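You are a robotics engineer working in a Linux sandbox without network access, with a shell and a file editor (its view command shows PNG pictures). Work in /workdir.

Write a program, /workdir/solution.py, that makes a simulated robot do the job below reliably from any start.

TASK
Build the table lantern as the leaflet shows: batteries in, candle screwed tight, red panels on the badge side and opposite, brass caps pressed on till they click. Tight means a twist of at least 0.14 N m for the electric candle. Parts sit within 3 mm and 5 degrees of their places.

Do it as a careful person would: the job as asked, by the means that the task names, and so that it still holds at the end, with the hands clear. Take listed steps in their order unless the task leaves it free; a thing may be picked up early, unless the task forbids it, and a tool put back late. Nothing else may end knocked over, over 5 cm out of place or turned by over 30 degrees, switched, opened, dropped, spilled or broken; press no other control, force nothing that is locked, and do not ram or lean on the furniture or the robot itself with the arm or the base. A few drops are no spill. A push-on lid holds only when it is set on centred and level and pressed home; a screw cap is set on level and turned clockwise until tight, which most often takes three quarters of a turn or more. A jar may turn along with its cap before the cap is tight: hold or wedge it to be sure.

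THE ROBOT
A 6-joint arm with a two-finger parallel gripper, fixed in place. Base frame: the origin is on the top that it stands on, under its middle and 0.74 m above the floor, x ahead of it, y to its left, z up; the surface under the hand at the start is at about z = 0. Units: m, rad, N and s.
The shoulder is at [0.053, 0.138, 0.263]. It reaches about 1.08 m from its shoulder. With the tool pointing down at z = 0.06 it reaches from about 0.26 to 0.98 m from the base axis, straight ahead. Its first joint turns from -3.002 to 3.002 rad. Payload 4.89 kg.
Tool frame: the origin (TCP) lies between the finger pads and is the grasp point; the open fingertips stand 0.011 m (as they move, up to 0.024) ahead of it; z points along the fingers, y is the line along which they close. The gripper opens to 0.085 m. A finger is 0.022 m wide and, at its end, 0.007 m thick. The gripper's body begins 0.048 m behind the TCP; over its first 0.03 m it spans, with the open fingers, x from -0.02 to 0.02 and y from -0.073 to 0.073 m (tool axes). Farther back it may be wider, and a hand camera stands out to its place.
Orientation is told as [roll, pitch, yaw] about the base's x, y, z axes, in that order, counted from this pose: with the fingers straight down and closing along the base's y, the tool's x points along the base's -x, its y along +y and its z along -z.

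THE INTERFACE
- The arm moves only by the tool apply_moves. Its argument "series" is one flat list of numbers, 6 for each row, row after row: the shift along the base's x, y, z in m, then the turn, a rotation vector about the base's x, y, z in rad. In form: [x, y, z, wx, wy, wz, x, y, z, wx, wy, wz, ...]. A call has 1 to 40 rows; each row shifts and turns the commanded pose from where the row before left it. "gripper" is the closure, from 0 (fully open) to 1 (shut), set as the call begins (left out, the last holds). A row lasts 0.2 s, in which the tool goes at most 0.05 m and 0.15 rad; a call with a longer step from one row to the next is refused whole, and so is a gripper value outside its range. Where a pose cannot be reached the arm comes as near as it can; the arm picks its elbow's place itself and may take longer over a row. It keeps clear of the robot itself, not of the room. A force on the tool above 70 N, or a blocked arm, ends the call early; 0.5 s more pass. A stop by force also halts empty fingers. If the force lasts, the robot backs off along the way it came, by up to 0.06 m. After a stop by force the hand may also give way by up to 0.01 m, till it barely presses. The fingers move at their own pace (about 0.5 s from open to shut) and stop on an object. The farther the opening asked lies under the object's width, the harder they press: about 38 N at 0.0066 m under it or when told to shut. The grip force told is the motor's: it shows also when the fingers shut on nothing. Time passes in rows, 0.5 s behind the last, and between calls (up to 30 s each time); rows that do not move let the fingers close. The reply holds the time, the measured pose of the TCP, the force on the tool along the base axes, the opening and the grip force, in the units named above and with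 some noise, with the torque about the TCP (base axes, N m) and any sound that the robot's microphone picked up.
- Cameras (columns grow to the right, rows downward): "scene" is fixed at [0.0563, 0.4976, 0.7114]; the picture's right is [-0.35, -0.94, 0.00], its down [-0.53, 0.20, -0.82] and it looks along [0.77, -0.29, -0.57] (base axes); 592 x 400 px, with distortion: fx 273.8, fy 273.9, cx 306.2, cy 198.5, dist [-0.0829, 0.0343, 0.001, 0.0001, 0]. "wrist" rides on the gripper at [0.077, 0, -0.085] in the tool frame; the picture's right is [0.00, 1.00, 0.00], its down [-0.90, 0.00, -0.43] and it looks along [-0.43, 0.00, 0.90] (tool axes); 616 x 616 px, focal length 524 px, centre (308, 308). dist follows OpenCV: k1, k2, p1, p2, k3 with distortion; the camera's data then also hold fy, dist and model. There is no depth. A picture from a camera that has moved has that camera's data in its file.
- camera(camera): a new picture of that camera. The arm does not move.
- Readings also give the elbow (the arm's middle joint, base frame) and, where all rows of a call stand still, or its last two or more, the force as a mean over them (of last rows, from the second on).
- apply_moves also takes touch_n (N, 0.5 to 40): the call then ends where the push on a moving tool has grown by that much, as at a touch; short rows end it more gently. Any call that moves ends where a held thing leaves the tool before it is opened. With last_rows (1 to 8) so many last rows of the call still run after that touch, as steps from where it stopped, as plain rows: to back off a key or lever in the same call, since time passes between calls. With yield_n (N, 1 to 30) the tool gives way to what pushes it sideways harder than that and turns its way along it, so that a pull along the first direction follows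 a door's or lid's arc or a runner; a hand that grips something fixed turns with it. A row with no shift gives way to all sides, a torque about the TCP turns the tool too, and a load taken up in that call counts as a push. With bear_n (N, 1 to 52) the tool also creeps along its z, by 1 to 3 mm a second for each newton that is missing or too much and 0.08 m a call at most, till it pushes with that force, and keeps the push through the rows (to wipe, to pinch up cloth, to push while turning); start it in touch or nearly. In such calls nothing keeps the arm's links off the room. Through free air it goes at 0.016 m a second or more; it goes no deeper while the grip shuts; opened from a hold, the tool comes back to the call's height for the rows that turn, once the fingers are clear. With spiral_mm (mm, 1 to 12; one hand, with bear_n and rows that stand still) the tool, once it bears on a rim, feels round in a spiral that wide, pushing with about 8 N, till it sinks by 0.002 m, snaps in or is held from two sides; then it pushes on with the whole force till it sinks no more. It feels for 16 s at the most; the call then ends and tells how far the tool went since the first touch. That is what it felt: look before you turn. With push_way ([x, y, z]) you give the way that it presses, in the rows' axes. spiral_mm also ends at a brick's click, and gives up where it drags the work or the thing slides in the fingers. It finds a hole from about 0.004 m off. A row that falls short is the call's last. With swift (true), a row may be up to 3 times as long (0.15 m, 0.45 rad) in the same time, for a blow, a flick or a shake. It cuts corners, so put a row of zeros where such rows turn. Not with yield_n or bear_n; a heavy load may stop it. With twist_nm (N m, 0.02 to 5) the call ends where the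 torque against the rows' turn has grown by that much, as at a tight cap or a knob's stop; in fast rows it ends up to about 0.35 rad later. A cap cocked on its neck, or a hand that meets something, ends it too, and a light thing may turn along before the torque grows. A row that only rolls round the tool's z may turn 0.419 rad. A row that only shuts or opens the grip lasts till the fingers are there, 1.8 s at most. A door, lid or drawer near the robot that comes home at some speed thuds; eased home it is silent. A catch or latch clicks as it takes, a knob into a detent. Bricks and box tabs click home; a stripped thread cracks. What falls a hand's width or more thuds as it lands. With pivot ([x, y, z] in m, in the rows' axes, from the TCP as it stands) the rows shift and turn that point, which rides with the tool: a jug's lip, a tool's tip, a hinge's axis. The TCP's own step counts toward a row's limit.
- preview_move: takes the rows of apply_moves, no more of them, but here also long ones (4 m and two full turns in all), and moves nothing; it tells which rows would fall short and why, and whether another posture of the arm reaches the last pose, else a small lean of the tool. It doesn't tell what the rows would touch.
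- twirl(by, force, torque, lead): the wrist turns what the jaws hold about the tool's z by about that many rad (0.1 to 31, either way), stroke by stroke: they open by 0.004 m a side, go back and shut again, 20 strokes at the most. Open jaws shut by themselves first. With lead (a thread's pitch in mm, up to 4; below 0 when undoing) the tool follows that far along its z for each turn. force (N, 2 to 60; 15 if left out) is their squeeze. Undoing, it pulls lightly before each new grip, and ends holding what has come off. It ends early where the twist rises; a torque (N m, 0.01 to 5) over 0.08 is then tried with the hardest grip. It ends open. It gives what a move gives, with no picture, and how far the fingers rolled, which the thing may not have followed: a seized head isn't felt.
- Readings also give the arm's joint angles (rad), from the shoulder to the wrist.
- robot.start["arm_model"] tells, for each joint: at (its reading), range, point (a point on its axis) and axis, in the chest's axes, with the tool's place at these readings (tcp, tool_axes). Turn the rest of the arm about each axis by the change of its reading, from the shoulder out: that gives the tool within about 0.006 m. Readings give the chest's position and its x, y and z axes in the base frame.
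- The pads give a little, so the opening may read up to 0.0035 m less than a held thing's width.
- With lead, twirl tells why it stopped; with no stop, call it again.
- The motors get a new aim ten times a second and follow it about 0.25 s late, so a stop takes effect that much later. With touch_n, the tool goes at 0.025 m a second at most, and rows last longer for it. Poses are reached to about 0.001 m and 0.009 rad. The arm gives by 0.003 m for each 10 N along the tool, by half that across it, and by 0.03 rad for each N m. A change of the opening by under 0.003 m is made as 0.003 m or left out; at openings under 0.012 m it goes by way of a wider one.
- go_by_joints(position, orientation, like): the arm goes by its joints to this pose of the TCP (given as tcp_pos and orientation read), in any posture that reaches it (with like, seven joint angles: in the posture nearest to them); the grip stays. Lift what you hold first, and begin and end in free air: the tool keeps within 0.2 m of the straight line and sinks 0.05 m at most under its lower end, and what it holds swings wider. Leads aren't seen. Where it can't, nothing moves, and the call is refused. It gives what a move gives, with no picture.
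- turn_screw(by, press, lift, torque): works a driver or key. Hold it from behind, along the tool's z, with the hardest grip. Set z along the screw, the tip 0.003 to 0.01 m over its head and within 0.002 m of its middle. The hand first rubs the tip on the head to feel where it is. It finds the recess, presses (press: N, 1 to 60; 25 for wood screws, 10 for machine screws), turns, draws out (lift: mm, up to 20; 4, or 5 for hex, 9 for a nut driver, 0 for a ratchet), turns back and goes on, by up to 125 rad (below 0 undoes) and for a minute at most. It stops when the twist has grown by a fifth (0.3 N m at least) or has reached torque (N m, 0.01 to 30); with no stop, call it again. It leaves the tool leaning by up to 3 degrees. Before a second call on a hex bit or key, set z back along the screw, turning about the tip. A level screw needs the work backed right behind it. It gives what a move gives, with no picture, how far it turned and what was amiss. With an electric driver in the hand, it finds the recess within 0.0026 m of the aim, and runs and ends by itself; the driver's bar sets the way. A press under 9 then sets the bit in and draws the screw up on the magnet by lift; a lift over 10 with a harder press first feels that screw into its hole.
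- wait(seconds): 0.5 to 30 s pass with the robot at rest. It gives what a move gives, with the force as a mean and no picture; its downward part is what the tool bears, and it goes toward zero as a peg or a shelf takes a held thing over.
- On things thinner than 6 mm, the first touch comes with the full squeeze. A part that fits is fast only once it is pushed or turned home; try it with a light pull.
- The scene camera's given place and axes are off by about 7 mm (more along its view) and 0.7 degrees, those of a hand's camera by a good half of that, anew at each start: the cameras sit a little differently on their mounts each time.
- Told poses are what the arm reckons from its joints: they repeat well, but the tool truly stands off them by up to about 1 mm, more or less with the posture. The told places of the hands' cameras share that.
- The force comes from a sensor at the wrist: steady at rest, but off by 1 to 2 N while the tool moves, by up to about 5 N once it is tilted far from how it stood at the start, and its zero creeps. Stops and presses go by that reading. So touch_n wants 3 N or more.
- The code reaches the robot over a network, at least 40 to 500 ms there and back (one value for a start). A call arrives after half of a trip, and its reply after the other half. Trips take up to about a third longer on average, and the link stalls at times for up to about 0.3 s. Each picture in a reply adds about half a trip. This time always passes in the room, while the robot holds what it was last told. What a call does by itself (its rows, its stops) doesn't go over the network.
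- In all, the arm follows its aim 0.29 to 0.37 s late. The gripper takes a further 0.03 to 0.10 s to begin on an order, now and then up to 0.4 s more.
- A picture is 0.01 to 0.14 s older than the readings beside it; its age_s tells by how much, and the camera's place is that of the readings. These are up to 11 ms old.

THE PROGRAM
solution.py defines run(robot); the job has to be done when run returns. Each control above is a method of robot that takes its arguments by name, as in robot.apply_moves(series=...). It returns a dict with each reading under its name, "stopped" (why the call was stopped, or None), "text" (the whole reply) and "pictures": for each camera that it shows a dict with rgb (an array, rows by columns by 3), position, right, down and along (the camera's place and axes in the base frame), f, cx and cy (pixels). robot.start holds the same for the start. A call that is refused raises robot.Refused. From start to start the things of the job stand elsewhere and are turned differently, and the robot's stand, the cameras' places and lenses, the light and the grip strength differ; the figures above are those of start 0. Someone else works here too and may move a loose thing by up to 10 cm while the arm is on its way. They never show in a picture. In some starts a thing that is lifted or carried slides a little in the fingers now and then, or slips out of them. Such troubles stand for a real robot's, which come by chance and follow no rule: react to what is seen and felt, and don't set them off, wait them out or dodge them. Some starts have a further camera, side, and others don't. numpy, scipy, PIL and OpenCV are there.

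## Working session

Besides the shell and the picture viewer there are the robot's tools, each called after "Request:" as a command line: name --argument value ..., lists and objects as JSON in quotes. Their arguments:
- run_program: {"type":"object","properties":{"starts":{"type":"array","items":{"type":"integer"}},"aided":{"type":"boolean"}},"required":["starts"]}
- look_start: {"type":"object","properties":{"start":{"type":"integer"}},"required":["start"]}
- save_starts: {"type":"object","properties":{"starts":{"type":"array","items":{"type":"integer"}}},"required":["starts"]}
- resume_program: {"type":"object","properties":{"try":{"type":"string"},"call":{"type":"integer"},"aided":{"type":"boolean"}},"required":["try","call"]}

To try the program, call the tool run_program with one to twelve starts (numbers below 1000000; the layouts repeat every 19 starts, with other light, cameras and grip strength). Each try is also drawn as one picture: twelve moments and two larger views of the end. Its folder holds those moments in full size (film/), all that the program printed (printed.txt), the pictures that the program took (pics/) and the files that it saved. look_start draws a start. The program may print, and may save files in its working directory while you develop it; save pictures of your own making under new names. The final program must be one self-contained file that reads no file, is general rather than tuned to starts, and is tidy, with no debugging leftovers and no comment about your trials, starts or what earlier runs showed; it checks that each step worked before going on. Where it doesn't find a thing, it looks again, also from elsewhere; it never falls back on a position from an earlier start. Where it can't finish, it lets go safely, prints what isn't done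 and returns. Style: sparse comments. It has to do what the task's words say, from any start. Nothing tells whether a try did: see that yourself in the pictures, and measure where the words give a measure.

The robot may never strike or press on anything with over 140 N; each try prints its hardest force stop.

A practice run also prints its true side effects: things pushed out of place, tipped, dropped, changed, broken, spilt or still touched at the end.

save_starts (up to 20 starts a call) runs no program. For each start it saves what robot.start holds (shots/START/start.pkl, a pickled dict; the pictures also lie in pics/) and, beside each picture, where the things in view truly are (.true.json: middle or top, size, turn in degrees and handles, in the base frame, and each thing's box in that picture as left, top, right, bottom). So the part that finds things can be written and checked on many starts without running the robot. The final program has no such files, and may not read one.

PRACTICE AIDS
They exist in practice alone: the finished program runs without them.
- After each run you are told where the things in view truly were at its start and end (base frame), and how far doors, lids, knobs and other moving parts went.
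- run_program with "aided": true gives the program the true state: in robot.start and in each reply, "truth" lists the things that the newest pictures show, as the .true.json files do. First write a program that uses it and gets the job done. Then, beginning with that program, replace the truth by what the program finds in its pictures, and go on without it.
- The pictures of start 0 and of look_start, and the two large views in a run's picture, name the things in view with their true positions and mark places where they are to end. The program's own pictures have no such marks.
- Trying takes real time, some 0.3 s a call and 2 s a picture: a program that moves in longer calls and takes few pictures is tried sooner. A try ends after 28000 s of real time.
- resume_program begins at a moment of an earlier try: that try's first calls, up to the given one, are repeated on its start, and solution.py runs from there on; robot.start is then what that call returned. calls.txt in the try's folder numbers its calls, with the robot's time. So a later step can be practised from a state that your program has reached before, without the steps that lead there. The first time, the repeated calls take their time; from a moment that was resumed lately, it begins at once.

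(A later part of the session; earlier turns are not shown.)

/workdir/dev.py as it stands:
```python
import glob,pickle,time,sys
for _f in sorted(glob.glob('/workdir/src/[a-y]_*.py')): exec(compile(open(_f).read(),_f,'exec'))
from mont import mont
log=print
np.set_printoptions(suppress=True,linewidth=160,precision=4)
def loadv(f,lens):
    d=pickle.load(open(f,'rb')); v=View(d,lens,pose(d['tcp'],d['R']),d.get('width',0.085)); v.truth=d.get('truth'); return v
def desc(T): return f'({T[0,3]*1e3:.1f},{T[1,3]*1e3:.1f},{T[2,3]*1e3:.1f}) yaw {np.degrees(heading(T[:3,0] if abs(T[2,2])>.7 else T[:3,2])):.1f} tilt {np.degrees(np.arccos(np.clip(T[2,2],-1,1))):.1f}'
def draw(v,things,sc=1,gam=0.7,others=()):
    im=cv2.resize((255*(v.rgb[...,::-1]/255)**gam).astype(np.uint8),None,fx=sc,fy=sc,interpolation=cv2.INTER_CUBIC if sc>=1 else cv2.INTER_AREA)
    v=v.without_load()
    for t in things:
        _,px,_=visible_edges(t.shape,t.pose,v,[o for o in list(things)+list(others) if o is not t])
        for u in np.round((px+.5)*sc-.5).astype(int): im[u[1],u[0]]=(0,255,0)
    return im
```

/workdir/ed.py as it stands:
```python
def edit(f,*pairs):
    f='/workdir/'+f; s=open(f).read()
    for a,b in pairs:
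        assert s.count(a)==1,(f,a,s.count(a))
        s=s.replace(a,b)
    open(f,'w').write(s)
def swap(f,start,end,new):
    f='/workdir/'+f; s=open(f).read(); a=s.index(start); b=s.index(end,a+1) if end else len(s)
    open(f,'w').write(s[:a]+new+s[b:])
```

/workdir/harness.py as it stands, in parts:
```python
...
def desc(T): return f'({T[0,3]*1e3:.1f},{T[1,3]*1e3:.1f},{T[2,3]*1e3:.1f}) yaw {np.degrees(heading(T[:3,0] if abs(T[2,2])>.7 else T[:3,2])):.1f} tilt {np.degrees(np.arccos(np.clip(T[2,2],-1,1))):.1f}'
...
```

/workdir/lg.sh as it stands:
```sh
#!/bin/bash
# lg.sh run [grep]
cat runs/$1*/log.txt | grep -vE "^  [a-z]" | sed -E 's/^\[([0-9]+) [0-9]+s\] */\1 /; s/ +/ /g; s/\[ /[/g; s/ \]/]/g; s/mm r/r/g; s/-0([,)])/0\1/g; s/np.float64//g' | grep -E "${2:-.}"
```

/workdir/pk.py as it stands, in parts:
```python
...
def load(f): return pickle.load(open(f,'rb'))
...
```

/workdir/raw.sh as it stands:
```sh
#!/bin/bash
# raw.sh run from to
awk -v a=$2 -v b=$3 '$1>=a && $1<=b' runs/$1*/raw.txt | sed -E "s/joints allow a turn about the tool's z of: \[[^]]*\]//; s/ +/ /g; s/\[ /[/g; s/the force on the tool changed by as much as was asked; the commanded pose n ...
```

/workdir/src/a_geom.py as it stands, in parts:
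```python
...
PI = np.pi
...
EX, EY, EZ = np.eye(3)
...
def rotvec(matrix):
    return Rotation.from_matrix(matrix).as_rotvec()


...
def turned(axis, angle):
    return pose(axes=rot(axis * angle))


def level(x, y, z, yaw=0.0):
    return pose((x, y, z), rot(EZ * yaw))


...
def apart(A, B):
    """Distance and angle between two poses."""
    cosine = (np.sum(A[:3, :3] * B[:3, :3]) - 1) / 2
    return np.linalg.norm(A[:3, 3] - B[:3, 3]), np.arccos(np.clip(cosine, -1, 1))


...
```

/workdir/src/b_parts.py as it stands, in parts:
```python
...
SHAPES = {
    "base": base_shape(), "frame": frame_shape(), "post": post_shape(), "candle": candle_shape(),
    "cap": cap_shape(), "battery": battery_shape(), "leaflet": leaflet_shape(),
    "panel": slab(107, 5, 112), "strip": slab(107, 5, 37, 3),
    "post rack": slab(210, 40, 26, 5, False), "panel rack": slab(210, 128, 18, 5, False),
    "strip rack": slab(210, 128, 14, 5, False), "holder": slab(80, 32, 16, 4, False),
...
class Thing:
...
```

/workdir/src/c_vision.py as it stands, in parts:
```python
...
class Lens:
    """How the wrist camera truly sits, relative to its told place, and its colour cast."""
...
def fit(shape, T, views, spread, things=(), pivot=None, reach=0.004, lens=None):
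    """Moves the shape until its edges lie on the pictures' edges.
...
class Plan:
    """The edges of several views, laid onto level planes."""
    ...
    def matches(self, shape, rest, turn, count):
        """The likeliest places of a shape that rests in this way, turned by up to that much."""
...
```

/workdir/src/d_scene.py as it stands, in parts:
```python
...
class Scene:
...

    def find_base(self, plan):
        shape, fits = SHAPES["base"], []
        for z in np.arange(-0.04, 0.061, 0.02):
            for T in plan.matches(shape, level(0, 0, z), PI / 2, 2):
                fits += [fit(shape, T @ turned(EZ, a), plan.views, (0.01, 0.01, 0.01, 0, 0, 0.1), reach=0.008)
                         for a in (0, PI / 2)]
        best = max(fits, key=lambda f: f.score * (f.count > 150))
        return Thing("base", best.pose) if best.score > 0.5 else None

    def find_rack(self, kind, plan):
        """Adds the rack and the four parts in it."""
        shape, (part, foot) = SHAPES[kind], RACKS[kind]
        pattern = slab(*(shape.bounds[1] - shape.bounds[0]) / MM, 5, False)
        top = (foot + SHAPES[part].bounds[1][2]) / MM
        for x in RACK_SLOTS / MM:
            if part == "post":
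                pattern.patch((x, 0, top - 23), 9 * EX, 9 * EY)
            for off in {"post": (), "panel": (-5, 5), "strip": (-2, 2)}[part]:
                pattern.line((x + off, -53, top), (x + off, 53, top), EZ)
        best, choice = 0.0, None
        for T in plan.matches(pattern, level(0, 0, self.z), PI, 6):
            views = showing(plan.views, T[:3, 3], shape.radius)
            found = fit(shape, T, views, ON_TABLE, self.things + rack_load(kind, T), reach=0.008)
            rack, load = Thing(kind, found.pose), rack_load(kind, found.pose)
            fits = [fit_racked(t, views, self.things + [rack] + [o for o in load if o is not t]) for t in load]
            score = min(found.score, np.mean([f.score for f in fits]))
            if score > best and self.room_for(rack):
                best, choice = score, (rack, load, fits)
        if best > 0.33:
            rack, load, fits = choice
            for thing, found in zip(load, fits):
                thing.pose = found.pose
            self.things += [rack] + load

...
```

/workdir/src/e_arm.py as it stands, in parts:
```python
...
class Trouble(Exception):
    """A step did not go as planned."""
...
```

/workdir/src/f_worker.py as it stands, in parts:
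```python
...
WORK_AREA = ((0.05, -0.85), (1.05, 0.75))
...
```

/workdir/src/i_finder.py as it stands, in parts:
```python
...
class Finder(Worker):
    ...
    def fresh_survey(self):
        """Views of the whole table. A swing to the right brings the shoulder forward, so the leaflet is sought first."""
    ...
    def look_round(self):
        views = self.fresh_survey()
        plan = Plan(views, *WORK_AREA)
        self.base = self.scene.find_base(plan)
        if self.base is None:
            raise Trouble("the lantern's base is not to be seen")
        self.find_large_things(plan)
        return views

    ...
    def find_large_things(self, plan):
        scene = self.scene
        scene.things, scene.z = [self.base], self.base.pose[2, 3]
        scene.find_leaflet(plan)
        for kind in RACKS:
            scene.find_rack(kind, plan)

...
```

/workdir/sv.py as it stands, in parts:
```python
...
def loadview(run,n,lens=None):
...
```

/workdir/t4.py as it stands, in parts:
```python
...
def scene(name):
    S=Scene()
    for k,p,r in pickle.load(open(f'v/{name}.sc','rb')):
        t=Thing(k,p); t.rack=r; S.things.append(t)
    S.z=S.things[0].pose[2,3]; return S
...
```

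Request:
run_program --starts '[63,66,68,73,74,76]' --aided true

```text
start 63: the program ran to its end; ended at 275 s after 115 calls; force stops 0; side effects: none; picture: runs/030_start63/film.png
truly, at the start (base frame, m): lantern base middle [0.736, -0.372, 0.048], turned 68.0 degrees; lantern battery middle [0.892, -0.364, 0.045], turned 2.0 degrees; lantern battery middle [0.886, -0.276, 0.045], turned -49.0 degrees; grooved post middle [0.59, -0.198, 0.122], turned 90.0 degrees; grooved post middle [0.59, -0.142, 0.122], turned 180.0 degrees; grooved post middle [0.59, -0.088, 0.122], turned 90.0 degrees; grooved post middle [0.59, -0.033, 0.122], turned 0.0 degrees; red paper panel middle [0.63, -0.715, 0.08], turned 180.0 degrees; lattice strip middle [0.795, -0.712, 0.043], turned 180.0 degrees; blue paper panel middle [0.63, -0.66, 0.08], turned -180.0 degrees; lattice strip middle [0.795, -0.657, 0.043], turned 180.0 degrees; red paper panel middle [0.63, -0.605, 0.08], turned 180.0 degrees; lattice strip middle [0.795, -0.602, 0.043], turned 180.0 degrees; blue paper panel middle [0.63, -0.545, 0.08], turned -180.0 degrees; lattice strip middle [0.795, -0.547, 0.043], turned 180.0 degrees; lantern top frame middle [0.798, -0.008, 0.045], turned 170.0 degrees
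truly, at the end (base frame, m): lantern base middle [0.736, -0.372, 0.048], turned 68.0 degrees; lantern battery middle [0.733, -0.381, 0.08], turned 78.0 degrees; lantern battery middle [0.739, -0.365, 0.08], turned 20.0 degrees; grooved post middle [0.59, -0.198, 0.122], turned 90.0 degrees; grooved post middle [0.59, -0.142, 0.122], turned 180.0 degrees; grooved post middle [0.59, -0.088, 0.122], turned 90.0 degrees; grooved post middle [0.59, -0.033, 0.122], turned 0.0 degrees; red paper panel middle [0.63, -0.715, 0.08], turned 180.0 degrees; lattice strip middle [0.795, -0.712, 0.043], turned 180.0 degrees; blue paper panel middle [0.63, -0.66, 0.08], turned -180.0 degrees; lattice strip middle [0.795, -0.657, 0.043], turned 180.0 degrees; red paper panel middle [0.63, -0.605, 0.08], turned 180.0 degrees; lattice strip middle [0.795, -0.602, 0.043], turned 180.0 degrees; blue paper panel middle [0.63, -0.545, 0.08], turned -180.0 degrees; lattice strip middle [0.795, -0.547, 0.043], turned 180.0 degrees; lantern top frame middle [0.798, -0.008, 0.045], turned 170.0 degrees
setback: no candle can be reached
setback: no candle can be reached
setback: no candle can be reached
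setback: no candle can be reached
setback: no candle can be reached
setback: no candle can be reached
setback: no candle can be reached

start 66: the program ran to its end; ended at 695 s after 339 calls; force stops 0; side effects: none; picture: runs/030_start66/film.png
truly, at the start (base frame, m): lantern base middle [0.664, -0.369, 0.048], turned -115.0 degrees; lantern battery middle [0.821, -0.441, 0.045], turned -14.0 degrees; lantern battery middle [0.8, 0.044, 0.045], turned -24.0 degrees; grooved post middle [0.54, -0.148, 0.122], turned 90.0 degrees; grooved post middle [0.54, -0.092, 0.122], turned 180.0 degrees; grooved post middle [0.54, -0.038, 0.122], turned 90.0 degrees; grooved post middle [0.54, 0.017, 0.122], turned 0.0 degrees; red paper panel middle [0.58, -0.665, 0.08], turned 180.0 degrees; lattice strip middle [0.745, -0.662, 0.043], turned 180.0 degrees; blue paper panel middle [0.58, -0.61, 0.08], turned -180.0 degrees; lattice strip middle [0.745, -0.607, 0.043], turned 180.0 degrees; red paper panel middle [0.58, -0.555, 0.08], turned 180.0 degrees; lattice strip middle [0.745, -0.552, 0.043], turned 180.0 degrees; blue paper panel middle [0.58, -0.495, 0.08], turned -180.0 degrees; lattice strip middle [0.745, -0.497, 0.043], turned 180.0 degrees; lantern top frame middle [0.673, 0.035, 0.045], turned 81.0 degrees
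truly, at the end (base frame, m): lantern base middle [0.663, -0.369, 0.048], turned -115.0 degrees; lantern battery middle [0.66, -0.376, 0.081], turned -129.0 degrees; lantern battery middle [0.667, -0.361, 0.08], turned -138.0 degrees; grooved post middle [0.691, -0.446, 0.131], turned 65.0 degrees; grooved post middle [0.74, -0.341, 0.131], turned 154.0 degrees; grooved post middle [0.586, -0.397, 0.131], turned -25.0 degrees; grooved post middle [0.562, -0.314, 0.051], turned 30.0 degrees; red paper panel middle [0.58, -0.665, 0.08], turned 180.0 degrees; lattice strip middle [0.745, -0.662, 0.043], turned 180.0 degrees; blue paper panel middle [0.58, -0.61, 0.08], turned -180.0 degrees; lattice strip middle [0.745, -0.607, 0.043], turned 180.0 degrees; red paper panel middle [0.58, -0.555, 0.08], turned 180.0 degrees; lattice strip middle [0.745, -0.552, 0.043], turned 180.0 degrees; blue paper panel middle [0.58, -0.495, 0.08], turned -180.0 degrees; lattice strip middle [0.745, -0.497, 0.043], turned 180.0 degrees; lantern top frame middle [0.673, 0.035, 0.045], turned 81.0 degrees
setback: stopped in row 19: the held thing left the tool; the commanded pose is now the measured one
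setback: the post slipped out of the fingers
setback: a post is not to be found
setback: a post is not to be found
setback: a post is not to be found
setback: a post is not to be found
setback: a post is not to be found
setback: a post is not to be found

start 68: the program ran to its end; ended at 1170 s after 470 calls; force stops 0; side effects: none; picture: runs/030_start68/film.png
truly, at the start (base frame, m): lantern base middle [0.668, -0.306, 0.048], turned -162.0 degrees; lantern battery middle [0.81, -0.438, 0.045], turned 70.0 degrees; lantern battery middle [0.753, -0.154, 0.045], turned -74.0 degrees; grooved post middle [0.59, -0.148, 0.122], turned 90.0 degrees; grooved post middle [0.59, -0.092, 0.122], turned 180.0 degrees; grooved post middle [0.59, -0.038, 0.122], turned 90.0 degrees; grooved post middle [0.59, 0.017, 0.122], turned 0.0 degrees; red paper panel middle [0.63, -0.665, 0.08], turned 180.0 degrees; lattice strip middle [0.795, -0.662, 0.043], turned 180.0 degrees; blue paper panel middle [0.63, -0.61, 0.08], turned -180.0 degrees; lattice strip middle [0.795, -0.607, 0.043], turned 180.0 degrees; red paper panel middle [0.63, -0.555, 0.08], turned 180.0 degrees; lattice strip middle [0.795, -0.552, 0.043], turned 180.0 degrees; blue paper panel middle [0.63, -0.495, 0.08], turned -180.0 degrees; lattice strip middle [0.795, -0.497, 0.043], turned 180.0 degrees; lantern top frame middle [0.815, -0.006, 0.045], turned 78.0 degrees
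truly, at the end (base frame, m): lantern base middle [0.668, -0.306, 0.048], turned -161.0 degrees; grooved post middle [0.742, -0.343, 0.131], turned 109.0 degrees; grooved post middle [0.705, -0.233, 0.131], turned -161.0 degrees; grooved post middle [0.632, -0.38, 0.131], turned 19.0 degrees; grooved post middle [0.595, -0.27, 0.131], turned -71.0 degrees; red paper panel middle [0.687, -0.361, 0.111], turned 19.0 degrees; lattice strip middle [0.613, -0.324, 0.186], turned -71.0 degrees; blue paper panel middle [0.724, -0.287, 0.111], turned 109.0 degrees; lattice strip middle [0.723, -0.287, 0.186], turned 109.0 degrees; red paper panel middle [0.65, -0.251, 0.111], turned -161.0 degrees; lattice strip middle [0.686, -0.361, 0.186], turned 19.0 degrees; blue paper panel middle [0.613, -0.325, 0.111], turned -71.0 degrees; lattice strip middle [0.649, -0.251, 0.186], turned -161.0 degrees; lantern top frame middle [0.669, -0.306, 0.23], turned -161.0 degrees; electric candle middle [0.668, -0.306, 0.103], turned -116.0 degrees; corner cap middle [0.705, -0.233, 0.228], turned 111.0 degrees
setback: the lantern does not show where it was
the lantern is built

start 73: the program ran to its end; ended at 987 s after 425 calls; force stops 0; side effects: none; picture: runs/030_start73/film.png
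truly, at the start (base frame, m): lantern base middle [0.716, -0.311, 0.048], turned 26.0 degrees; lantern battery middle [0.654, 0.116, 0.045], turned -105.0 degrees; lantern battery middle [0.795, -0.061, 0.045], turned -115.0 degrees; grooved post middle [0.59, -0.148, 0.122], turned 90.0 degrees; grooved post middle [0.59, -0.092, 0.122], turned 180.0 degrees; grooved post middle [0.59, -0.038, 0.122], turned 90.0 degrees; grooved post middle [0.59, 0.017, 0.122], turned 0.0 degrees; red paper panel middle [0.63, -0.665, 0.08], turned 180.0 degrees; lattice strip middle [0.795, -0.662, 0.043], turned 180.0 degrees; blue paper panel middle [0.63, -0.61, 0.08], turned -180.0 degrees; lattice strip middle [0.795, -0.607, 0.043], turned 180.0 degrees; red paper panel middle [0.63, -0.555, 0.08], turned 180.0 degrees; lattice strip middle [0.795, -0.552, 0.043], turned 180.0 degrees; blue paper panel middle [0.63, -0.495, 0.08], turned -180.0 degrees; lattice strip middle [0.795, -0.497, 0.043], turned 180.0 degrees; lantern top frame middle [0.797, 0.093, 0.045], turned -118.0 degrees
truly, at the end (base frame, m): lantern base middle [0.716, -0.311, 0.048], turned 26.0 degrees; grooved post middle [0.793, -0.338, 0.131], turned 116.0 degrees; grooved post middle [0.689, -0.388, 0.131], turned 26.0 degrees; grooved post middle [0.743, -0.233, 0.131], turned -154.0 degrees; grooved post middle [0.638, -0.283, 0.131], turned -65.0 degrees; red paper panel middle [0.741, -0.363, 0.111], turned 26.0 degrees; lattice strip middle [0.795, -0.662, 0.043], turned 180.0 degrees; blue paper panel middle [0.768, -0.286, 0.111], turned 116.0 degrees; lattice strip middle [0.741, -0.364, 0.186], turned 26.0 degrees; red paper panel middle [0.691, -0.259, 0.111], turned -154.0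 degrees; lattice strip middle [0.82, -0.534, 0.037], turned 172.0 degrees; blue paper panel middle [0.664, -0.337, 0.111], turned -64.0 degrees; lattice strip middle [0.795, -0.497, 0.043], turned 180.0 degrees; lantern top frame middle [0.797, 0.093, 0.045], turned -118.0 degrees; electric candle middle [0.716, -0.311, 0.103], turned -100.0 degrees; corner cap middle [0.731, -0.029, 0.029], turned 120.0 degrees
setback: the post does not go back into its rack
setback: stopped in row 5: the held thing left the tool; the commanded pose is now the measured one
setback: the strip slipped out of the fingers
setback: a strip is not to be found
setback: a strip is not to be found
setback: a strip is not to be found
setback: a strip is not to be found
setback: a strip is not to be found

start 74: the program ran to its end; ended at 1194 s after 481 calls; force stops 0; side effects: none; picture: runs/030_start74/film.png
truly, at the start (base frame, m): lantern base middle [0.56, -0.365, 0.048], turned -99.0 degrees; lantern battery middle [0.682, -0.273, 0.045], turned 164.0 degrees; lantern battery middle [0.694, -0.125, 0.045], turned 8.0 degrees; grooved post middle [0.54, -0.148, 0.122], turned 90.0 degrees; grooved post middle [0.54, -0.092, 0.122], turned 180.0 degrees; grooved post middle [0.54, -0.038, 0.122], turned 90.0 degrees; grooved post middle [0.54, 0.017, 0.122], turned 0.0 degrees; red paper panel middle [0.58, -0.665, 0.08], turned -180.0 degrees; lattice strip middle [0.745, -0.663, 0.043], turned -180.0 degrees; blue paper panel middle [0.58, -0.61, 0.08], turned -180.0 degrees; lattice strip middle [0.745, -0.608, 0.043], turned -180.0 degrees; red paper panel middle [0.58, -0.555, 0.08], turned -180.0 degrees; lattice strip middle [0.745, -0.553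, 0.043], turned -180.0 degrees; blue paper panel middle [0.58, -0.495, 0.08], turned -180.0 degrees; lattice strip middle [0.745, -0.498, 0.043], turned -180.0 degrees; lantern top frame middle [0.715, 0.137, 0.045], turned 145.0 degrees
truly, at the end (base frame, m): lantern base middle [0.56, -0.365, 0.048], turned -99.0 degrees; lantern battery middle [0.558, -0.373, 0.08], turned 65.0 degrees; lantern battery middle [0.561, -0.356, 0.08], turned -88.0 degrees; grooved post middle [0.608, -0.431, 0.131], turned 82.0 degrees; grooved post middle [0.626, -0.316, 0.131], turned 172.0 degrees; grooved post middle [0.493, -0.413, 0.131], turned -9.0 degrees; grooved post middle [0.511, -0.298, 0.131], turned -99.0 degrees; red paper panel middle [0.617, -0.374, 0.111], turned 81.0 degrees; lattice strip middle [0.569, -0.307, 0.186], turned 171.0 degrees; blue paper panel middle [0.55, -0.422, 0.111], turned -9.0 degrees; lattice strip middle [0.502, -0.356, 0.186], turned -98.0 degrees; red paper panel middle [0.502, -0.356, 0.111], turned -99.0 degrees; lattice strip middle [0.617, -0.374, 0.186], turned 81.0 degrees; blue paper panel middle [0.569, -0.307, 0.111], turned 171.0 degrees; lattice strip middle [0.551, -0.422, 0.186], turned -9.0 degrees; lantern top frame middle [0.56, -0.365, 0.23], turned -99.0 degrees
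setback: the cap has shifted
the lantern is built

start 76: the program ran to its end; ended at 365 s after 168 calls; force stops 0; side effects: none; picture: runs/030_start76/film.png
truly, at the start (base frame, m): lantern base middle [0.537, 0.071, 0.028], turned 45.0 degrees; lantern battery middle [0.58, -0.055, 0.025], turned 46.0 degrees; lantern battery middle [0.49, 0.206, 0.025], turned -169.0 degrees; grooved post middle [0.596, 0.256, 0.102], turned 45.0 degrees; grooved post middle [0.635, 0.295, 0.102], turned 135.0 degrees; grooved post middle [0.674, 0.334, 0.102], turned 45.0 degrees; grooved post middle [0.712, 0.373, 0.102], turned -45.0 degrees; red paper panel middle [0.258, -0.138, 0.06], turned 135.0 degrees; lattice strip middle [0.377, -0.253, 0.023], turned 135.0 degrees; blue paper panel middle [0.297, -0.099, 0.06], turned 135.0 degrees; lattice strip middle [0.415, -0.214, 0.023], turned 135.0 degrees; red paper panel middle [0.336, -0.06, 0.06], turned 135.0 degrees; lattice strip middle [0.454, -0.175, 0.023], turned 135.0 degrees; blue paper panel middle [0.378, -0.018, 0.06], turned 135.0 degrees; lattice strip middle [0.493, -0.136, 0.023], turned 135.0 degrees; lantern top frame middle [0.852, 0.232, 0.025], turned -147.0 degrees
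truly, at the end (base frame, m): lantern base middle [0.537, 0.071, 0.028], turned 45.0 degrees; lantern battery middle [0.58, -0.055, 0.025], turned 46.0 degrees; lantern battery middle [0.49, 0.206, 0.025], turned -169.0 degrees; grooved post middle [0.596, 0.256, 0.102], turned 45.0 degrees; grooved post middle [0.635, 0.295, 0.102], turned 135.0 degrees; grooved post middle [0.674, 0.334, 0.102], turned 45.0 degrees; grooved post middle [0.712, 0.373, 0.102], turned -45.0 degrees; red paper panel middle [0.258, -0.138, 0.06], turned 135.0 degrees; lattice strip middle [0.377, -0.253, 0.023], turned 135.0 degrees; blue paper panel middle [0.297, -0.099, 0.06], turned 135.0 degrees; lattice strip middle [0.415, -0.214, 0.023], turned 135.0 degrees; red paper panel middle [0.336, -0.06, 0.06], turned 135.0 degrees; lattice strip middle [0.454, -0.175, 0.023], turned 135.0 degrees; blue paper panel middle [0.378, -0.018, 0.06], turned 135.0 degrees; lattice strip middle [0.493, -0.136, 0.023], turned 135.0 degrees; lantern top frame middle [0.852, 0.232, 0.025], turned -147.0 degrees
setback: the arm touched something
setback: a pose is out of reach
setback: the lantern does not show where it was
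setback: the lantern's base is not to be seen
setback: the lantern's base is not to be seen
setback: the lantern's base is not to be seen
setback: the lantern's base is not to be seen
```

```bash
cd /workdir && ./lg.sh 030_start76 | cut -c1-220 | head -40; grep -E "leant|out of reach" runs/030_start76/raw.txt | cut -c1-420 | sed -E "s/joints allow[^]]*\]//"
```

```text
12 SETBACK the arm touched something
26 leaflet [('(429.2,244.7,-5.4) yaw 56.8 tilt 0.0', 0.55, 474), ('(367.7,153.0,-8.0) yaw 56.7 tilt 0.0', 0.45, 398), ('(406.3,211.6,-8.0) yaw 56.6 tilt 0.0', 0.44, 454)]
27 leaflet [('(429.2,244.7,-5.4) yaw 56.8 tilt 0.0', 0.55, 474), ('(367.7,153.0,-8.0) yaw 56.7 tilt 0.0', 0.45, 398), ('(406.3,211.6,-8.0) yaw 56.6 tilt 0.0', 0.44, 454)]
39 leaflet [('(429.2,244.0,-3.2) yaw 56.5 tilt 0.0', 0.65, 321), ('(386.9,181.6,-6.3) yaw 56.5 tilt 0.0', 0.49, 322), ('(349.4,125.1,-6.3) yaw 56.4 tilt 0.0', 0.48, 287)]
39 SLIDE leaflet (429.2,244.0,-11.8) yaw 56.5 tilt 0.0 (446.8,270.7,-11.8) yaw 51.9 tilt 0.0
43 gripped 0.003 d(0.5,0.3,0.2)r(0,-3,-1) [1. -0.5 0.6] 39
44 slid (446.2,270.6,-11.8) yaw 51.8 tilt 0.0 [1.3 -0.9 0.8]
47 SETBACK a pose is out of reach
69 leaflet [('(437.3,276.0,-4.2) yaw 51.7 tilt 0.0', 0.63, 371), ('(488.2,340.9,-5.3) yaw 51.7 tilt 0.0', 0.42, 310), ('(398.4,227.1,-5.1) yaw 51.7 tilt 0.0', 0.38, 367)]
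77 lantern d(0.1,0.0,-0.1)r(0,0,-1) 0.55 234
77 lantern d(0.0,-0.1,-0.0)r(0,0,0) 0.476 237
77 lantern d(-0.1,-0.0,0.1)r(0,0,-1) 0.542 255
77 lantern d(-0.1,0.1,-0.1)r(0,0,0) 0.51 238
80 lantern d(-0.4,2.1,0.3)r(0,0,0) 0.355 177
80 SETBACK the lantern does not show where it was
102 SETBACK the lantern's base is not to be seen
124 SETBACK the lantern's base is not to be seen
146 SETBACK the lantern's base is not to be seen
168 SETBACK the lantern's base is not to be seen
168 END 364 82
12 apply 6 [  -0.02 -187.71    0.04    0.21    0.32 -314.39] {} t 19.7 [652.6 -93.6 419.8] [-0.002, 0.124, -0.155] F [-0.7, 0.2, -0.3] M [-0.01, -0.11, -0.01] w 0.0851 0.0 None |  the upper arm leant on something, up to 7 N
47 apply 12 [ -80.99 -144.98   86.71  422.89  300.3  -568.53] {} t 110.4 [277.7 280.9 372.1] [-0.243, -0.012, 0.592] F [0.7, -0.4, 0.4] M [0.04, 0.11, -0.02] w 0.0266 0.1 None | out of reach, approached as far as the arm can: row 7 (row 7: the arm would meet the robot's body; short by 0.023 m and 0.105 rad) 
```

```bash
cd /workdir && python3 - <<'E'
import pickle
for n in range(20):
    s=pickle.load(open(f'shots/{n}/start.pkl','rb')); print(n,s['joint angles'],s['tcp_pos'])
E
./raw.sh 030_start76 44 49 | cut -c1-250; python3 sv.py 030_start76 11 13 71 73 77 80
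```

```text
0 [0.052, 0.019, 0.0, 1.958, 1.977, 1.571, 0.052] [0.5204, 0.1585, 0.2912]
1 [-0.33, -0.105, 0.0, 2.093, 1.99, 1.569, -0.33] [0.4953, -0.0068, 0.2849]
2 [-1.328, -0.089, 0.0, 2.086, 1.997, 1.571, -1.328] [0.2909, -0.3746, 0.2823]
3 [-0.607, 0.18, 0.0, 1.803, 1.984, 1.573, -0.609] [0.5759, -0.1956, 0.2816]
4 [0.012, -0.192, 0.0, 2.065, 1.873, 1.571, 0.012] [0.4514, 0.1384, 0.3217]
5 [-0.754, -0.19, 0.0, 1.976, 1.785, 1.571, -0.754] [0.445, -0.1776, 0.355]
6 [-1.147, 0.112, 0.0, 1.679, 1.791, 1.571, -1.148] [0.4002, -0.4278, 0.358]
7 [-0.984, -0.246, 0.0, 2.204, 1.957, 1.571, -0.984] [0.3704, -0.2252, 0.2853]
8 [-1.08, -0.148, 0.0, 2.047, 1.897, 1.569, -1.08] [0.3708, -0.2965, 0.3152]
9 [-0.11, 0.009, 0.0, 1.901, 1.911, 1.571, -0.11] [0.5455, 0.0813, 0.3155]
10 [-1.478, -0.18, 0.0, 1.958, 1.778, 1.571, -1.478] [0.231, -0.3937, 0.3587]
11 [-0.712, 0.215, 0.0, 1.52, 1.737, 1.571, -0.712] [0.5847, -0.2756, 0.3717]
12 [-0.941, 0.141, 0.0, 1.593, 1.735, 1.571, -0.941] [0.4904, -0.3627, 0.3773]
13 [-0.354, -0.307, 0.0, 2.14, 1.833, 1.573, -0.353] [0.4347, 0.004, 0.3247]
14 [-1.435, 0.145, 0.0, 1.834, 1.977, 1.571, -1.435] [0.2634, -0.4981, 0.2863]
15 [-1.117, -0.016, 0.0, 1.819, 1.805, 1.571, -1.117] [0.3886, -0.3684, 0.356]
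16 [-0.003, -0.059, 0.0, 1.902, 1.845, 1.573, -0.003] [0.5128, 0.1322, 0.3394]
17 [-0.902, -0.096, 0.0, 1.944, 1.848, 1.571, -0.904] [0.4353, -0.2595, 0.3367]
18 [-1.023, 0.014, 0.0, 1.817, 1.834, 1.573, -1.025] [0.4269, -0.3454, 0.3453]
19 [0.145, 0.232, 0.0, 1.548, 1.78, 1.571, 0.143] [0.6158, 0.2159, 0.3533]
44 11 [24.71 36.4 0. 0. -0. -80. ] {'touch_n': 8} t 103.8 [328.9 363.1 253.8] [-0.521,0.0,0.906] F [1.3,-0.9,0.8] M [0.19,0.26,0.01] w 0.003 38.8| 
45 2 [0. 0. 0. ] {'gripper': 0.6823529411764706} t 105.5 [328.8 363.1 253.8] [-0.522,0.0,0.904] F [1.0,-1.1,0.7] M [0.13,0.19,-0.01] w 0.0266 0.0| mean force: [1.16,-1.07,0.47] 
46 4 [-19.6 15.21 43.15 0.99 1.26 -1.24] {} t 107.4 [309.1 378.6 297.2] [-0.522,0.0,0.904] F [1.5,-0.5,0.6] M [0.06,0.23,-0.07] w 0.0266 0.0| 
47 12 [-80.99 -144.98 86.71 422.89 300.3 -568.53] {} t 110.4 [277.7 280.9 372.1] [-0.243,-0.012,0.592] F [0.7,-0.4,0.4] M [0.04,0.11,-0.02] w 0.0266 0.1| out of reach,approached as far as the arm can: row 7 (row 7: the arm would meet the robot's body
48 3 [0. -0. 47.9 195.16 145.26 -1.27] {} t 112.2 [278.4 280.7 420.4] [0.0,0.002,0.592] F [-0.6,-0.3,-0.3] M [0.04,-0.1,-0.01] w 0.0266 0.1| 
49 7 [164.14 -163.76 -0.39 -184.78 390.92 -301.31] {} t 114.8 [442.9 116.9 419.2] [0.004,0.44,0.299] F [-1.1,0.9,-0.4] M [-0.07,-0.13,0.06] w 0.0266 0.0| Traceback (most recent call last):
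  File "/workdir/sv.py", line 17, in <module>
    n,_,c=x.partition(':'); v=loadview(run,n)
                              ~~~~~~~~^^^^^^^
  File "/workdir/sv.py", line 4, in loadview
    d=pickle.load(open(glob.glob(f'/workdir/runs/{run}*/v{int(n):03d}.pkl')[0],'rb')); s=d['state']
                       ~~~~~~~~~~~~~~~~~~~~~~~~~~~~~~~~~~~~~~~~~~~~~~~~~~~~^^^
IndexError: list index out of range
```

View /workdir/v/a.png

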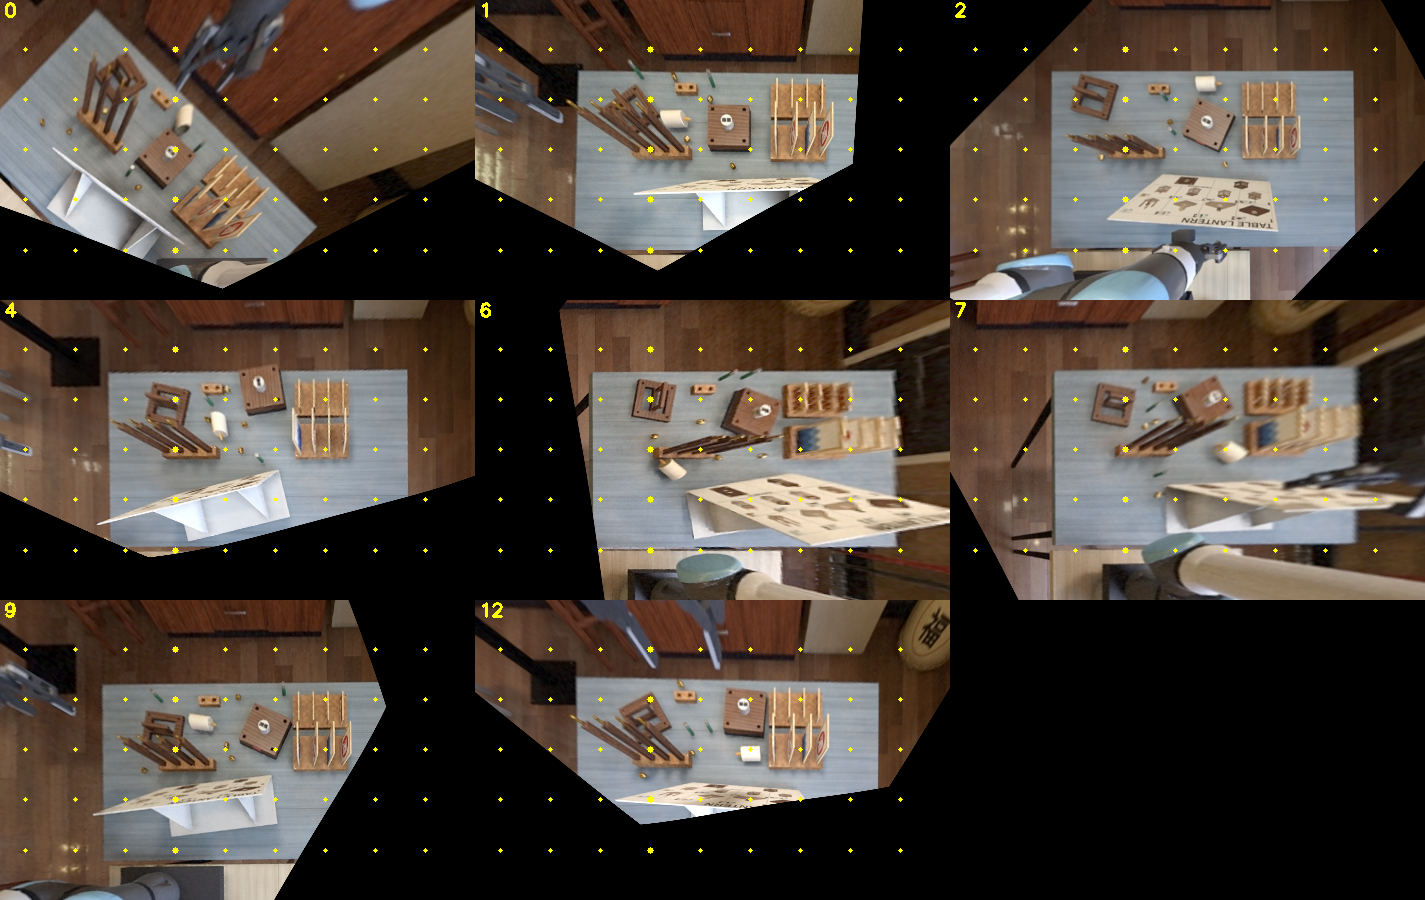

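```bash
cd /workdir && ls runs/030_start76/v*.pkl | sed 's/.*\/v//; s/.pkl//' | head -50 | tr '\n' ' '; python3 sv.py 030_start76 11 71 77 80
```

```text
003 005 007 009 011 016 018 020 022 024 026 030 032 034 036 038 050 052 054 056 058 060 063 065 067 069 071 073 075 077 080 083 085 087 089 091 093 096 098 100 102 105 107 109 111 113 115 118 120 122 
```

View /workdir/v/a.png

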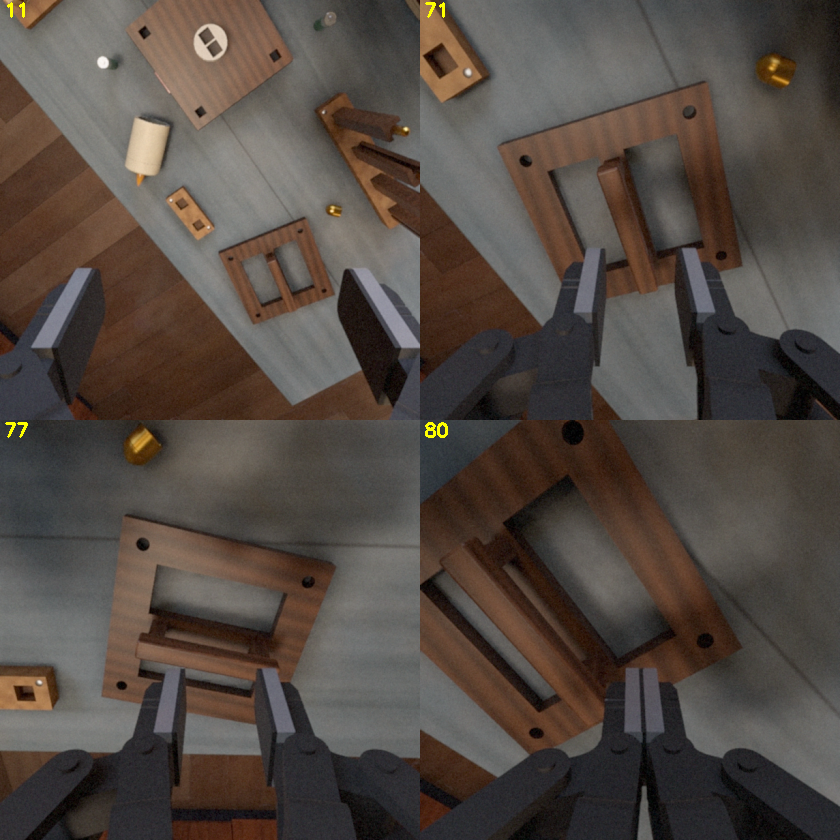

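```bash
cd /workdir && sed -n '/^class Plan/,$p' src/c_vision.py; cat > t29.py <<'E'
from sv import *
for ns in ([50,52,54,56,58,60,63,65,67,69],[16,18,20,22,24,26,30,32,34,36,38]):
    lens=Lens(); views=[loadview('030_start76',n,lens) for n in ns]
    plan=Plan(views,*WORK_AREA); shape=SHAPES['base']
    for z in np.arange(-0.04, 0.061, 0.02):
        for T in plan.matches(shape, level(0, 0, z), PI / 2, 2):
            print(round(z,2),desc(T)[:30],[(desc(f.pose)[:20],round(f.score,2),f.count) for f in [fit(shape, T @ turned(EZ, a), plan.views, (0.01, 0.01, 0.01, 0, 0, 0.1), reach=0.008) for a in (0, PI / 2)]])
E
python3 t29.py
```

```text
class Plan:
    """The edges of several views, laid onto level planes."""
    CELL = 0.002

    def __init__(self, views, low, high):
        self.views, self.low = views, np.array(low)
        self.size = [fft.next_fast_len(int(n), True) for n in (np.array(high) - low)[::-1] / self.CELL]
        self.layers = {}

    def layer(self, z):
        key = round(z / MM)
        if key not in self.layers:
            total, count = 0, 0.5
            for view in self.views:
                C = inverse(view.pose)
                K = np.array([[view.focal, 0, view.middle[0]], [0, view.focal, view.middle[1]], [0, 0, 1]])
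                H = K @ np.c_[C[:3, :2] * self.CELL, carry(C, (*self.low, z))]
                flat = cv2.warpPerspective(view.smooth, H, self.size[::-1], borderMode=cv2.BORDER_REPLICATE,
                                           flags=cv2.INTER_LINEAR | cv2.WARP_INVERSE_MAP)
                y, x = np.mgrid[2:self.size[0]:4, 2:self.size[1]:4]
                spots = np.c_[self.low + np.c_[x.ravel(), y.ravel()] * self.CELL, np.full(x.size, z)]
                seen = cv2.erode(view.sees(spots).reshape(x.shape).astype(np.float32), None)
                seen = cv2.resize(seen, self.size[::-1])[..., None]
                total, count = total + seen * edge_field(flat, 0.9, 0.06), count + seen
            self.layers[key] = fft.rfft2(total / count, axes=(0, 1))
        return self.layers[key]

    def matches(self, shape, rest, turn, count):
        """The likeliest places of a shape that rests in this way, turned by up to that much."""
        eye = carry(inverse(rest), 9 * EZ)
        points, tangents, facing = shape.outline(eye)
        facing &= ~shape.hides(eye, points, -0.0003)
        points, tangents = carry(rest, points), tangents @ rest[:3, :3].T
        keep = facing & (np.abs(tangents[:, 2]) < 0.1)
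        points, angles = points[keep], np.arctan2(tangents[keep, 1], tangents[keep, 0]) + PI / 2
        heights = np.round(points[:, 2], 3)
        levels = [z for z in np.unique(heights) if np.mean(heights == z) > 0.12]
        best, best_yaw = np.full(self.size, -9.0), np.zeros(self.size)
        for yaw in np.arange(0, turn, max(0.005 / shape.radius, 0.035)):
            cells = np.round(points @ rot(EZ * yaw).T / self.CELL).astype(int)
            votes = np.c_[np.cos(2 * (angles + yaw)), np.sin(2 * (angles + yaw))]
            spectrum = 0
            for z in levels:
                pattern, at = np.zeros((*self.size, 2), np.float32), heights == z
                np.add.at(pattern, (-cells[at, 1] % self.size[0], -cells[at, 0] % self.size[1]), votes[at])
                product = fft.rfft2(pattern, axes=(0, 1)) * self.layer(z)
                spectrum = spectrum + product[..., 0] + product[..., 1]
            score = fft.irfft2(spectrum, self.size) / len(points)
            best_yaw[score > best] = yaw
            best = np.maximum(best, score)
        found = []
        for _ in range(count):
            y, x = np.unravel_index(best.argmax(), best.shape)
            found.append(level(*(self.low + np.array([x, y]) * self.CELL), 0, best_yaw[y, x]) @ rest)
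            cv2.circle(best, (int(x), int(y)), int(0.25 * shape.radius / self.CELL), -9.0, -1)
        return found
-0.04 (532.0,78.0,-40.0) yaw 45.4 ti [('(532.3,74.9,-40.1) y', 0.32, 1189), ('(532.2,75.0,-39.9) y', 0.3, 1193)]
-0.04 (854.0,238.0,-40.0) yaw 32.8 t [('(853.9,238.7,-40.0) ', 0.54, 389), ('(853.9,238.7,-40.0) ', 0.54, 393)]
-0.02 (536.0,74.0,-20.0) yaw 45.4 ti [('(536.5,74.7,-9.5) ya', 0.54, 1109), ('(536.4,74.8,-9.7) ya', 0.46, 1108)]
-0.02 (844.0,228.0,-20.0) yaw 30.2 t [('(849.7,232.9,-34.0) ', 0.53, 398), ('(849.7,232.9,-34.0) ', 0.52, 399)]
0.0 (536.0,74.0,0.0) yaw 45.4 tilt [('(536.5,74.7,-9.5) ya', 0.54, 1109), ('(536.4,74.8,-9.7) ya', 0.46, 1108)]
0.0 (430.0,-188.0,0.0) yaw 45.4 ti [('(429.8,-190.6,0.2) y', 0.25, 836), ('(429.1,-188.2,6.3) y', 0.24, 833)]
0.02 (322.0,-70.0,20.0) yaw 45.4 ti [('(317.3,-69.8,11.2) y', 0.26, 984), ('(317.4,-69.6,11.4) y', 0.27, 991)]
0.02 (534.0,70.0,20.0) yaw 50.4 til [('(536.5,74.7,-9.5) ya', 0.54, 1109), ('(536.2,74.3,-7.8) ya', 0.34, 1095)]
0.04 (346.0,-46.0,40.0) yaw 42.8 ti [('(344.9,-45.4,36.6) y', 0.23, 964), ('(344.7,-45.6,36.7) y', 0.24, 964)]
0.04 (318.0,-74.0,40.0) yaw 42.8 ti [('(316.6,-73.4,42.3) y', 0.27, 936), ('(316.6,-73.4,42.1) y', 0.27, 930)]
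0.06 (436.0,-166.0,60.0) yaw 45.4 t [('(438.2,-165.4,51.1) ', 0.27, 788), ('(438.2,-165.4,51.2) ', 0.27, 784)]
0.06 (348.0,-42.0,60.0) yaw 45.4 ti [('(346.5,-44.5,50.9) y', 0.22, 906), ('(345.0,-41.1,62.0) y', 0.22, 892)]
-0.04 (854.0,236.0,-40.0) yaw 32.8 t [('(852.6,236.7,-41.9) ', 0.45, 1266), ('(852.2,236.4,-41.3) ', 0.45, 1256)]
-0.04 (538.0,68.0,-40.0) yaw 45.4 ti [('(535.8,73.5,-11.8) y', 0.49, 1775), ('(539.0,71.5,-24.9) y', 0.3, 1812)]
-0.02 (536.0,72.0,-20.0) yaw 45.4 ti [('(536.0,73.6,-11.7) y', 0.49, 1778), ('(536.0,73.6,-11.6) y', 0.41, 1765)]
-0.02 (842.0,232.0,-20.0) yaw 32.8 t [('(852.0,236.3,-41.3) ', 0.44, 1266), ('(851.8,236.2,-41.0) ', 0.45, 1258)]
0.0 (534.0,74.0,0.0) yaw 45.4 tilt [('(536.0,73.6,-11.7) y', 0.49, 1778), ('(536.1,73.6,-11.6) y', 0.41, 1765)]
0.0 (824.0,234.0,0.0) yaw 32.8 til [('(836.7,238.3,-13.1) ', 0.32, 1214), ('(840.7,237.5,-21.3) ', 0.33, 1239)]
0.02 (532.0,78.0,20.0) yaw 45.4 til [('(536.1,75.6,-5.8) ya', 0.41, 1759), ('(535.4,76.2,-3.4) ya', 0.35, 1741)]
0.02 (336.0,-66.0,20.0) yaw 45.4 ti [('(333.9,-65.9,16.5) y', 0.29, 803), ('(333.9,-66.0,16.3) y', 0.29, 802)]
0.04 (928.0,302.0,40.0) yaw 42.8 ti [('(927.5,301.3,40.7) y', 0.27, 666), ('(926.8,301.1,41.3) y', 0.27, 666)]
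0.04 (528.0,82.0,40.0) yaw 45.4 til [('(531.6,80.9,24.3) ya', 0.22, 1647), ('(531.3,81.1,28.5) ya', 0.24, 1621)]
0.06 (908.0,296.0,60.0) yaw 45.4 ti [('(890.2,290.8,75.4) y', 0.31, 657), ('(890.3,290.9,75.2) y', 0.31, 657)]
0.06 (336.0,-38.0,60.0) yaw 45.4 ti [('(335.5,-37.2,62.7) y', 0.23, 786), ('(335.4,-37.2,63.1) y', 0.24, 785)]
```

```bash
cd /workdir && python3 - <<'E'
from ed import *
swap('src/d_scene.py','    def find_base','    def find_rack','''    def find_base(self, plan, lens):
        """The base, or None. Its look from several places also gives a first idea of how the camera sits."""
        shape, fits = SHAPES["base"], []
        places = [T for z in np.arange(-0.04, 0.061, 0.02) for T in plan.matches(shape, level(0, 0, z), PI / 2, 2)]
        for T, a in itertools.product(places, (0, PI / 2)):
            lens.error = np.eye(4)
            found = fit(shape, T @ turned(EZ, a), plan.views, (0.01, 0.01, 0.02, 0, 0, 0.1), reach=0.01, lens=lens)
            fits.append((found.score * (found.count > 150), found.pose, lens.error))
        score, T, lens.error = max(fits, key=lambda f: f[0])
        log('base', desc(T), score, 'next', max(f[0] for f in fits if apart(f[1], T)[0] > 0.08))  # DEV
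        return Thing("base", T) if score > 0.55 else None

''')
edit('src/i_finder.py',('''        views = self.fresh_survey()
        plan = Plan(views, *WORK_AREA)
        self.base = self.scene.find_base(plan)
        if self.base is None:
            raise Trouble("the lantern's base is not to be seen")
        self.find_large_things(plan)
''','''        self.lens.error = np.eye(4)
        views = self.fresh_survey()
        self.base = self.scene.find_base(Plan(views, *WORK_AREA), self.lens)
        if self.base is None:
            raise Trouble("the lantern's base is not to be seen")
        self.find_large_things(Plan(views, *WORK_AREA))
'''))
E
cat > t29.py <<'E'
from sv import *
import dev; dev.log=lambda *a: print(*[round(x,2) if isinstance(x,float) else x for x in a],end=' ')
r=sys.argv[1]; fs=[int(f[-7:-4]) for f in sorted(glob.glob(f'runs/{r}/v*.pkl'))]
ns=fs[16:26] if '76' in r else fs[:10]
lens=Lens(); views=[loadview(r,n,lens) for n in ns]; print(r,end=' ')
Scene().find_base(Plan(views,*WORK_AREA),lens); print((lens.error[:3,3]*1e3).round(1),(rotvec(lens.error[:3,:3])*1e3).round(1))
E
export OMP_NUM_THREADS=1 OPENBLAS_NUM_THREADS=1; ls runs | grep -E "^0(25|26|30)" | grep -vE "55|54|49|57" | xargs -n1 -P2 python3 t29.py
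```

```text
025_start39 base (680.2,-319.0,19.8) yaw 90.1 tilt 0.0 0.91 next 0.56 [-1.4 -2.3 -0.4] [-3.6 -1.5  2.9]
025_start38 base (537.5,70.6,0.7) yaw 45.0 tilt 0.0 0.9 next 0.59 [ 0.1  0.1 -1.3] [ 0.7 -4.7  4.8]
025_start40 base (693.9,-345.4,21.8) yaw 65.4 tilt 0.0 0.91 next 0.58 [ 4.2 -2.1 -6.5] [-4.3  8.4 -5.6]
025_start42 base (825.3,-350.4,15.7) yaw 9.2 tilt 0.0 0.9 next 0.56 [-0.9  0.6  2.3] [-4.7  2.1 -1.6]
025_start44 base (733.0,-372.6,21.7) yaw 68.0 tilt 0.0 0.89 next 0.54 [ 1.6 -3.9 -2.7] [-8.6 -5.1  2.6]
025_start43 base (612.8,-309.0,19.3) yaw 7.3 tilt 0.0 0.91 next 0.57 [ 0.4 -3.2 -4.7] [-2.2 -5.4  1.2]
025_start45 base (764.4,-284.5,19.9) yaw 29.3 tilt 0.0 0.93 next 0.6 [ 0.1  0.3 -1.1] [-0.1 -2.4 -0.7]
025_start46 base (681.8,-299.4,21.6) yaw 142.0 tilt 0.0 0.9 next 0.49 [-3.2  0.5  0.1] [-7.1  2.1  3.4]
026_start47 base (662.5,-368.6,20.1) yaw 64.9 tilt 0.0 0.92 next 0.51 [-4.3 -2.2  0.4] [ 0.9 -5.3  5.3]
026_start48 base (614.8,-355.0,20.6) yaw 99.3 tilt 0.0 0.89 next 0.56 [ 4.8 -0.3  5.8] [5.3 3.  1.9]
026_start50 base (720.8,-380.2,19.5) yaw 85.4 tilt 0.0 0.92 next 0.53 [ 0.1 -3.7 -3.7] [-3.9  4.3  1.9]
026_start51 base (604.7,-341.3,22.6) yaw 143.7 tilt 0.0 0.86 next 0.49 [ 1.3 -4.3 -2.7] [-2.3 -7.8 -1.8]
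026_start52 base (738.0,-262.5,21.7) yaw 107.5 tilt 0.0 0.89 next 0.6 [-2.7 -0.7 -4.3] [-2.9  3.3 -2. ]
026_start53 base (668.7,-323.7,21.1) yaw 71.6 tilt 0.0 0.9 next 0.58 [-5.8 -3.8 -1.6] [-1.4 -1.2  0.2]
026_start56 base (676.1,-338.2,18.8) yaw 89.3 tilt 0.0 0.92 next 0.56 [ 3.9  1.4 -6.2] [-4.6 -4.8  0.6]
030_start63 base (733.9,-373.1,22.4) yaw 68.1 tilt 0.0 0.93 next 0.58 [-3.   0.5  0.9] [ 1.8  6.  -0.6]
030_start66 base (663.1,-368.2,21.0) yaw 64.9 tilt 0.0 0.89 next 0.51 [2.9 0.3 4.5] [-3.  -1.  -8.3]
030_start68 base (667.3,-305.2,20.9) yaw 17.8 tilt 0.0 0.86 next 0.57 [-0.2  2.9  5.3] [-0.6 -2.4 -2.8]
030_start73 base (716.1,-310.0,20.5) yaw 25.8 tilt 0.0 0.91 next 0.55 [-3.7 -3.5 -2.9] [ 0.8 -3.  -3.2]
030_start74 base (559.0,-364.1,20.4) yaw 81.0 tilt 0.0 0.9 next 0.58 [-3.9  2.9 -2.3] [0.  2.8 2.5]
030_start76 base (536.4,70.2,1.1) yaw 45.0 tilt 0.0 0.85 next 0.69 [-4.3 -2.3 -9.8] [-7.7 -0.4 -0.1]
```

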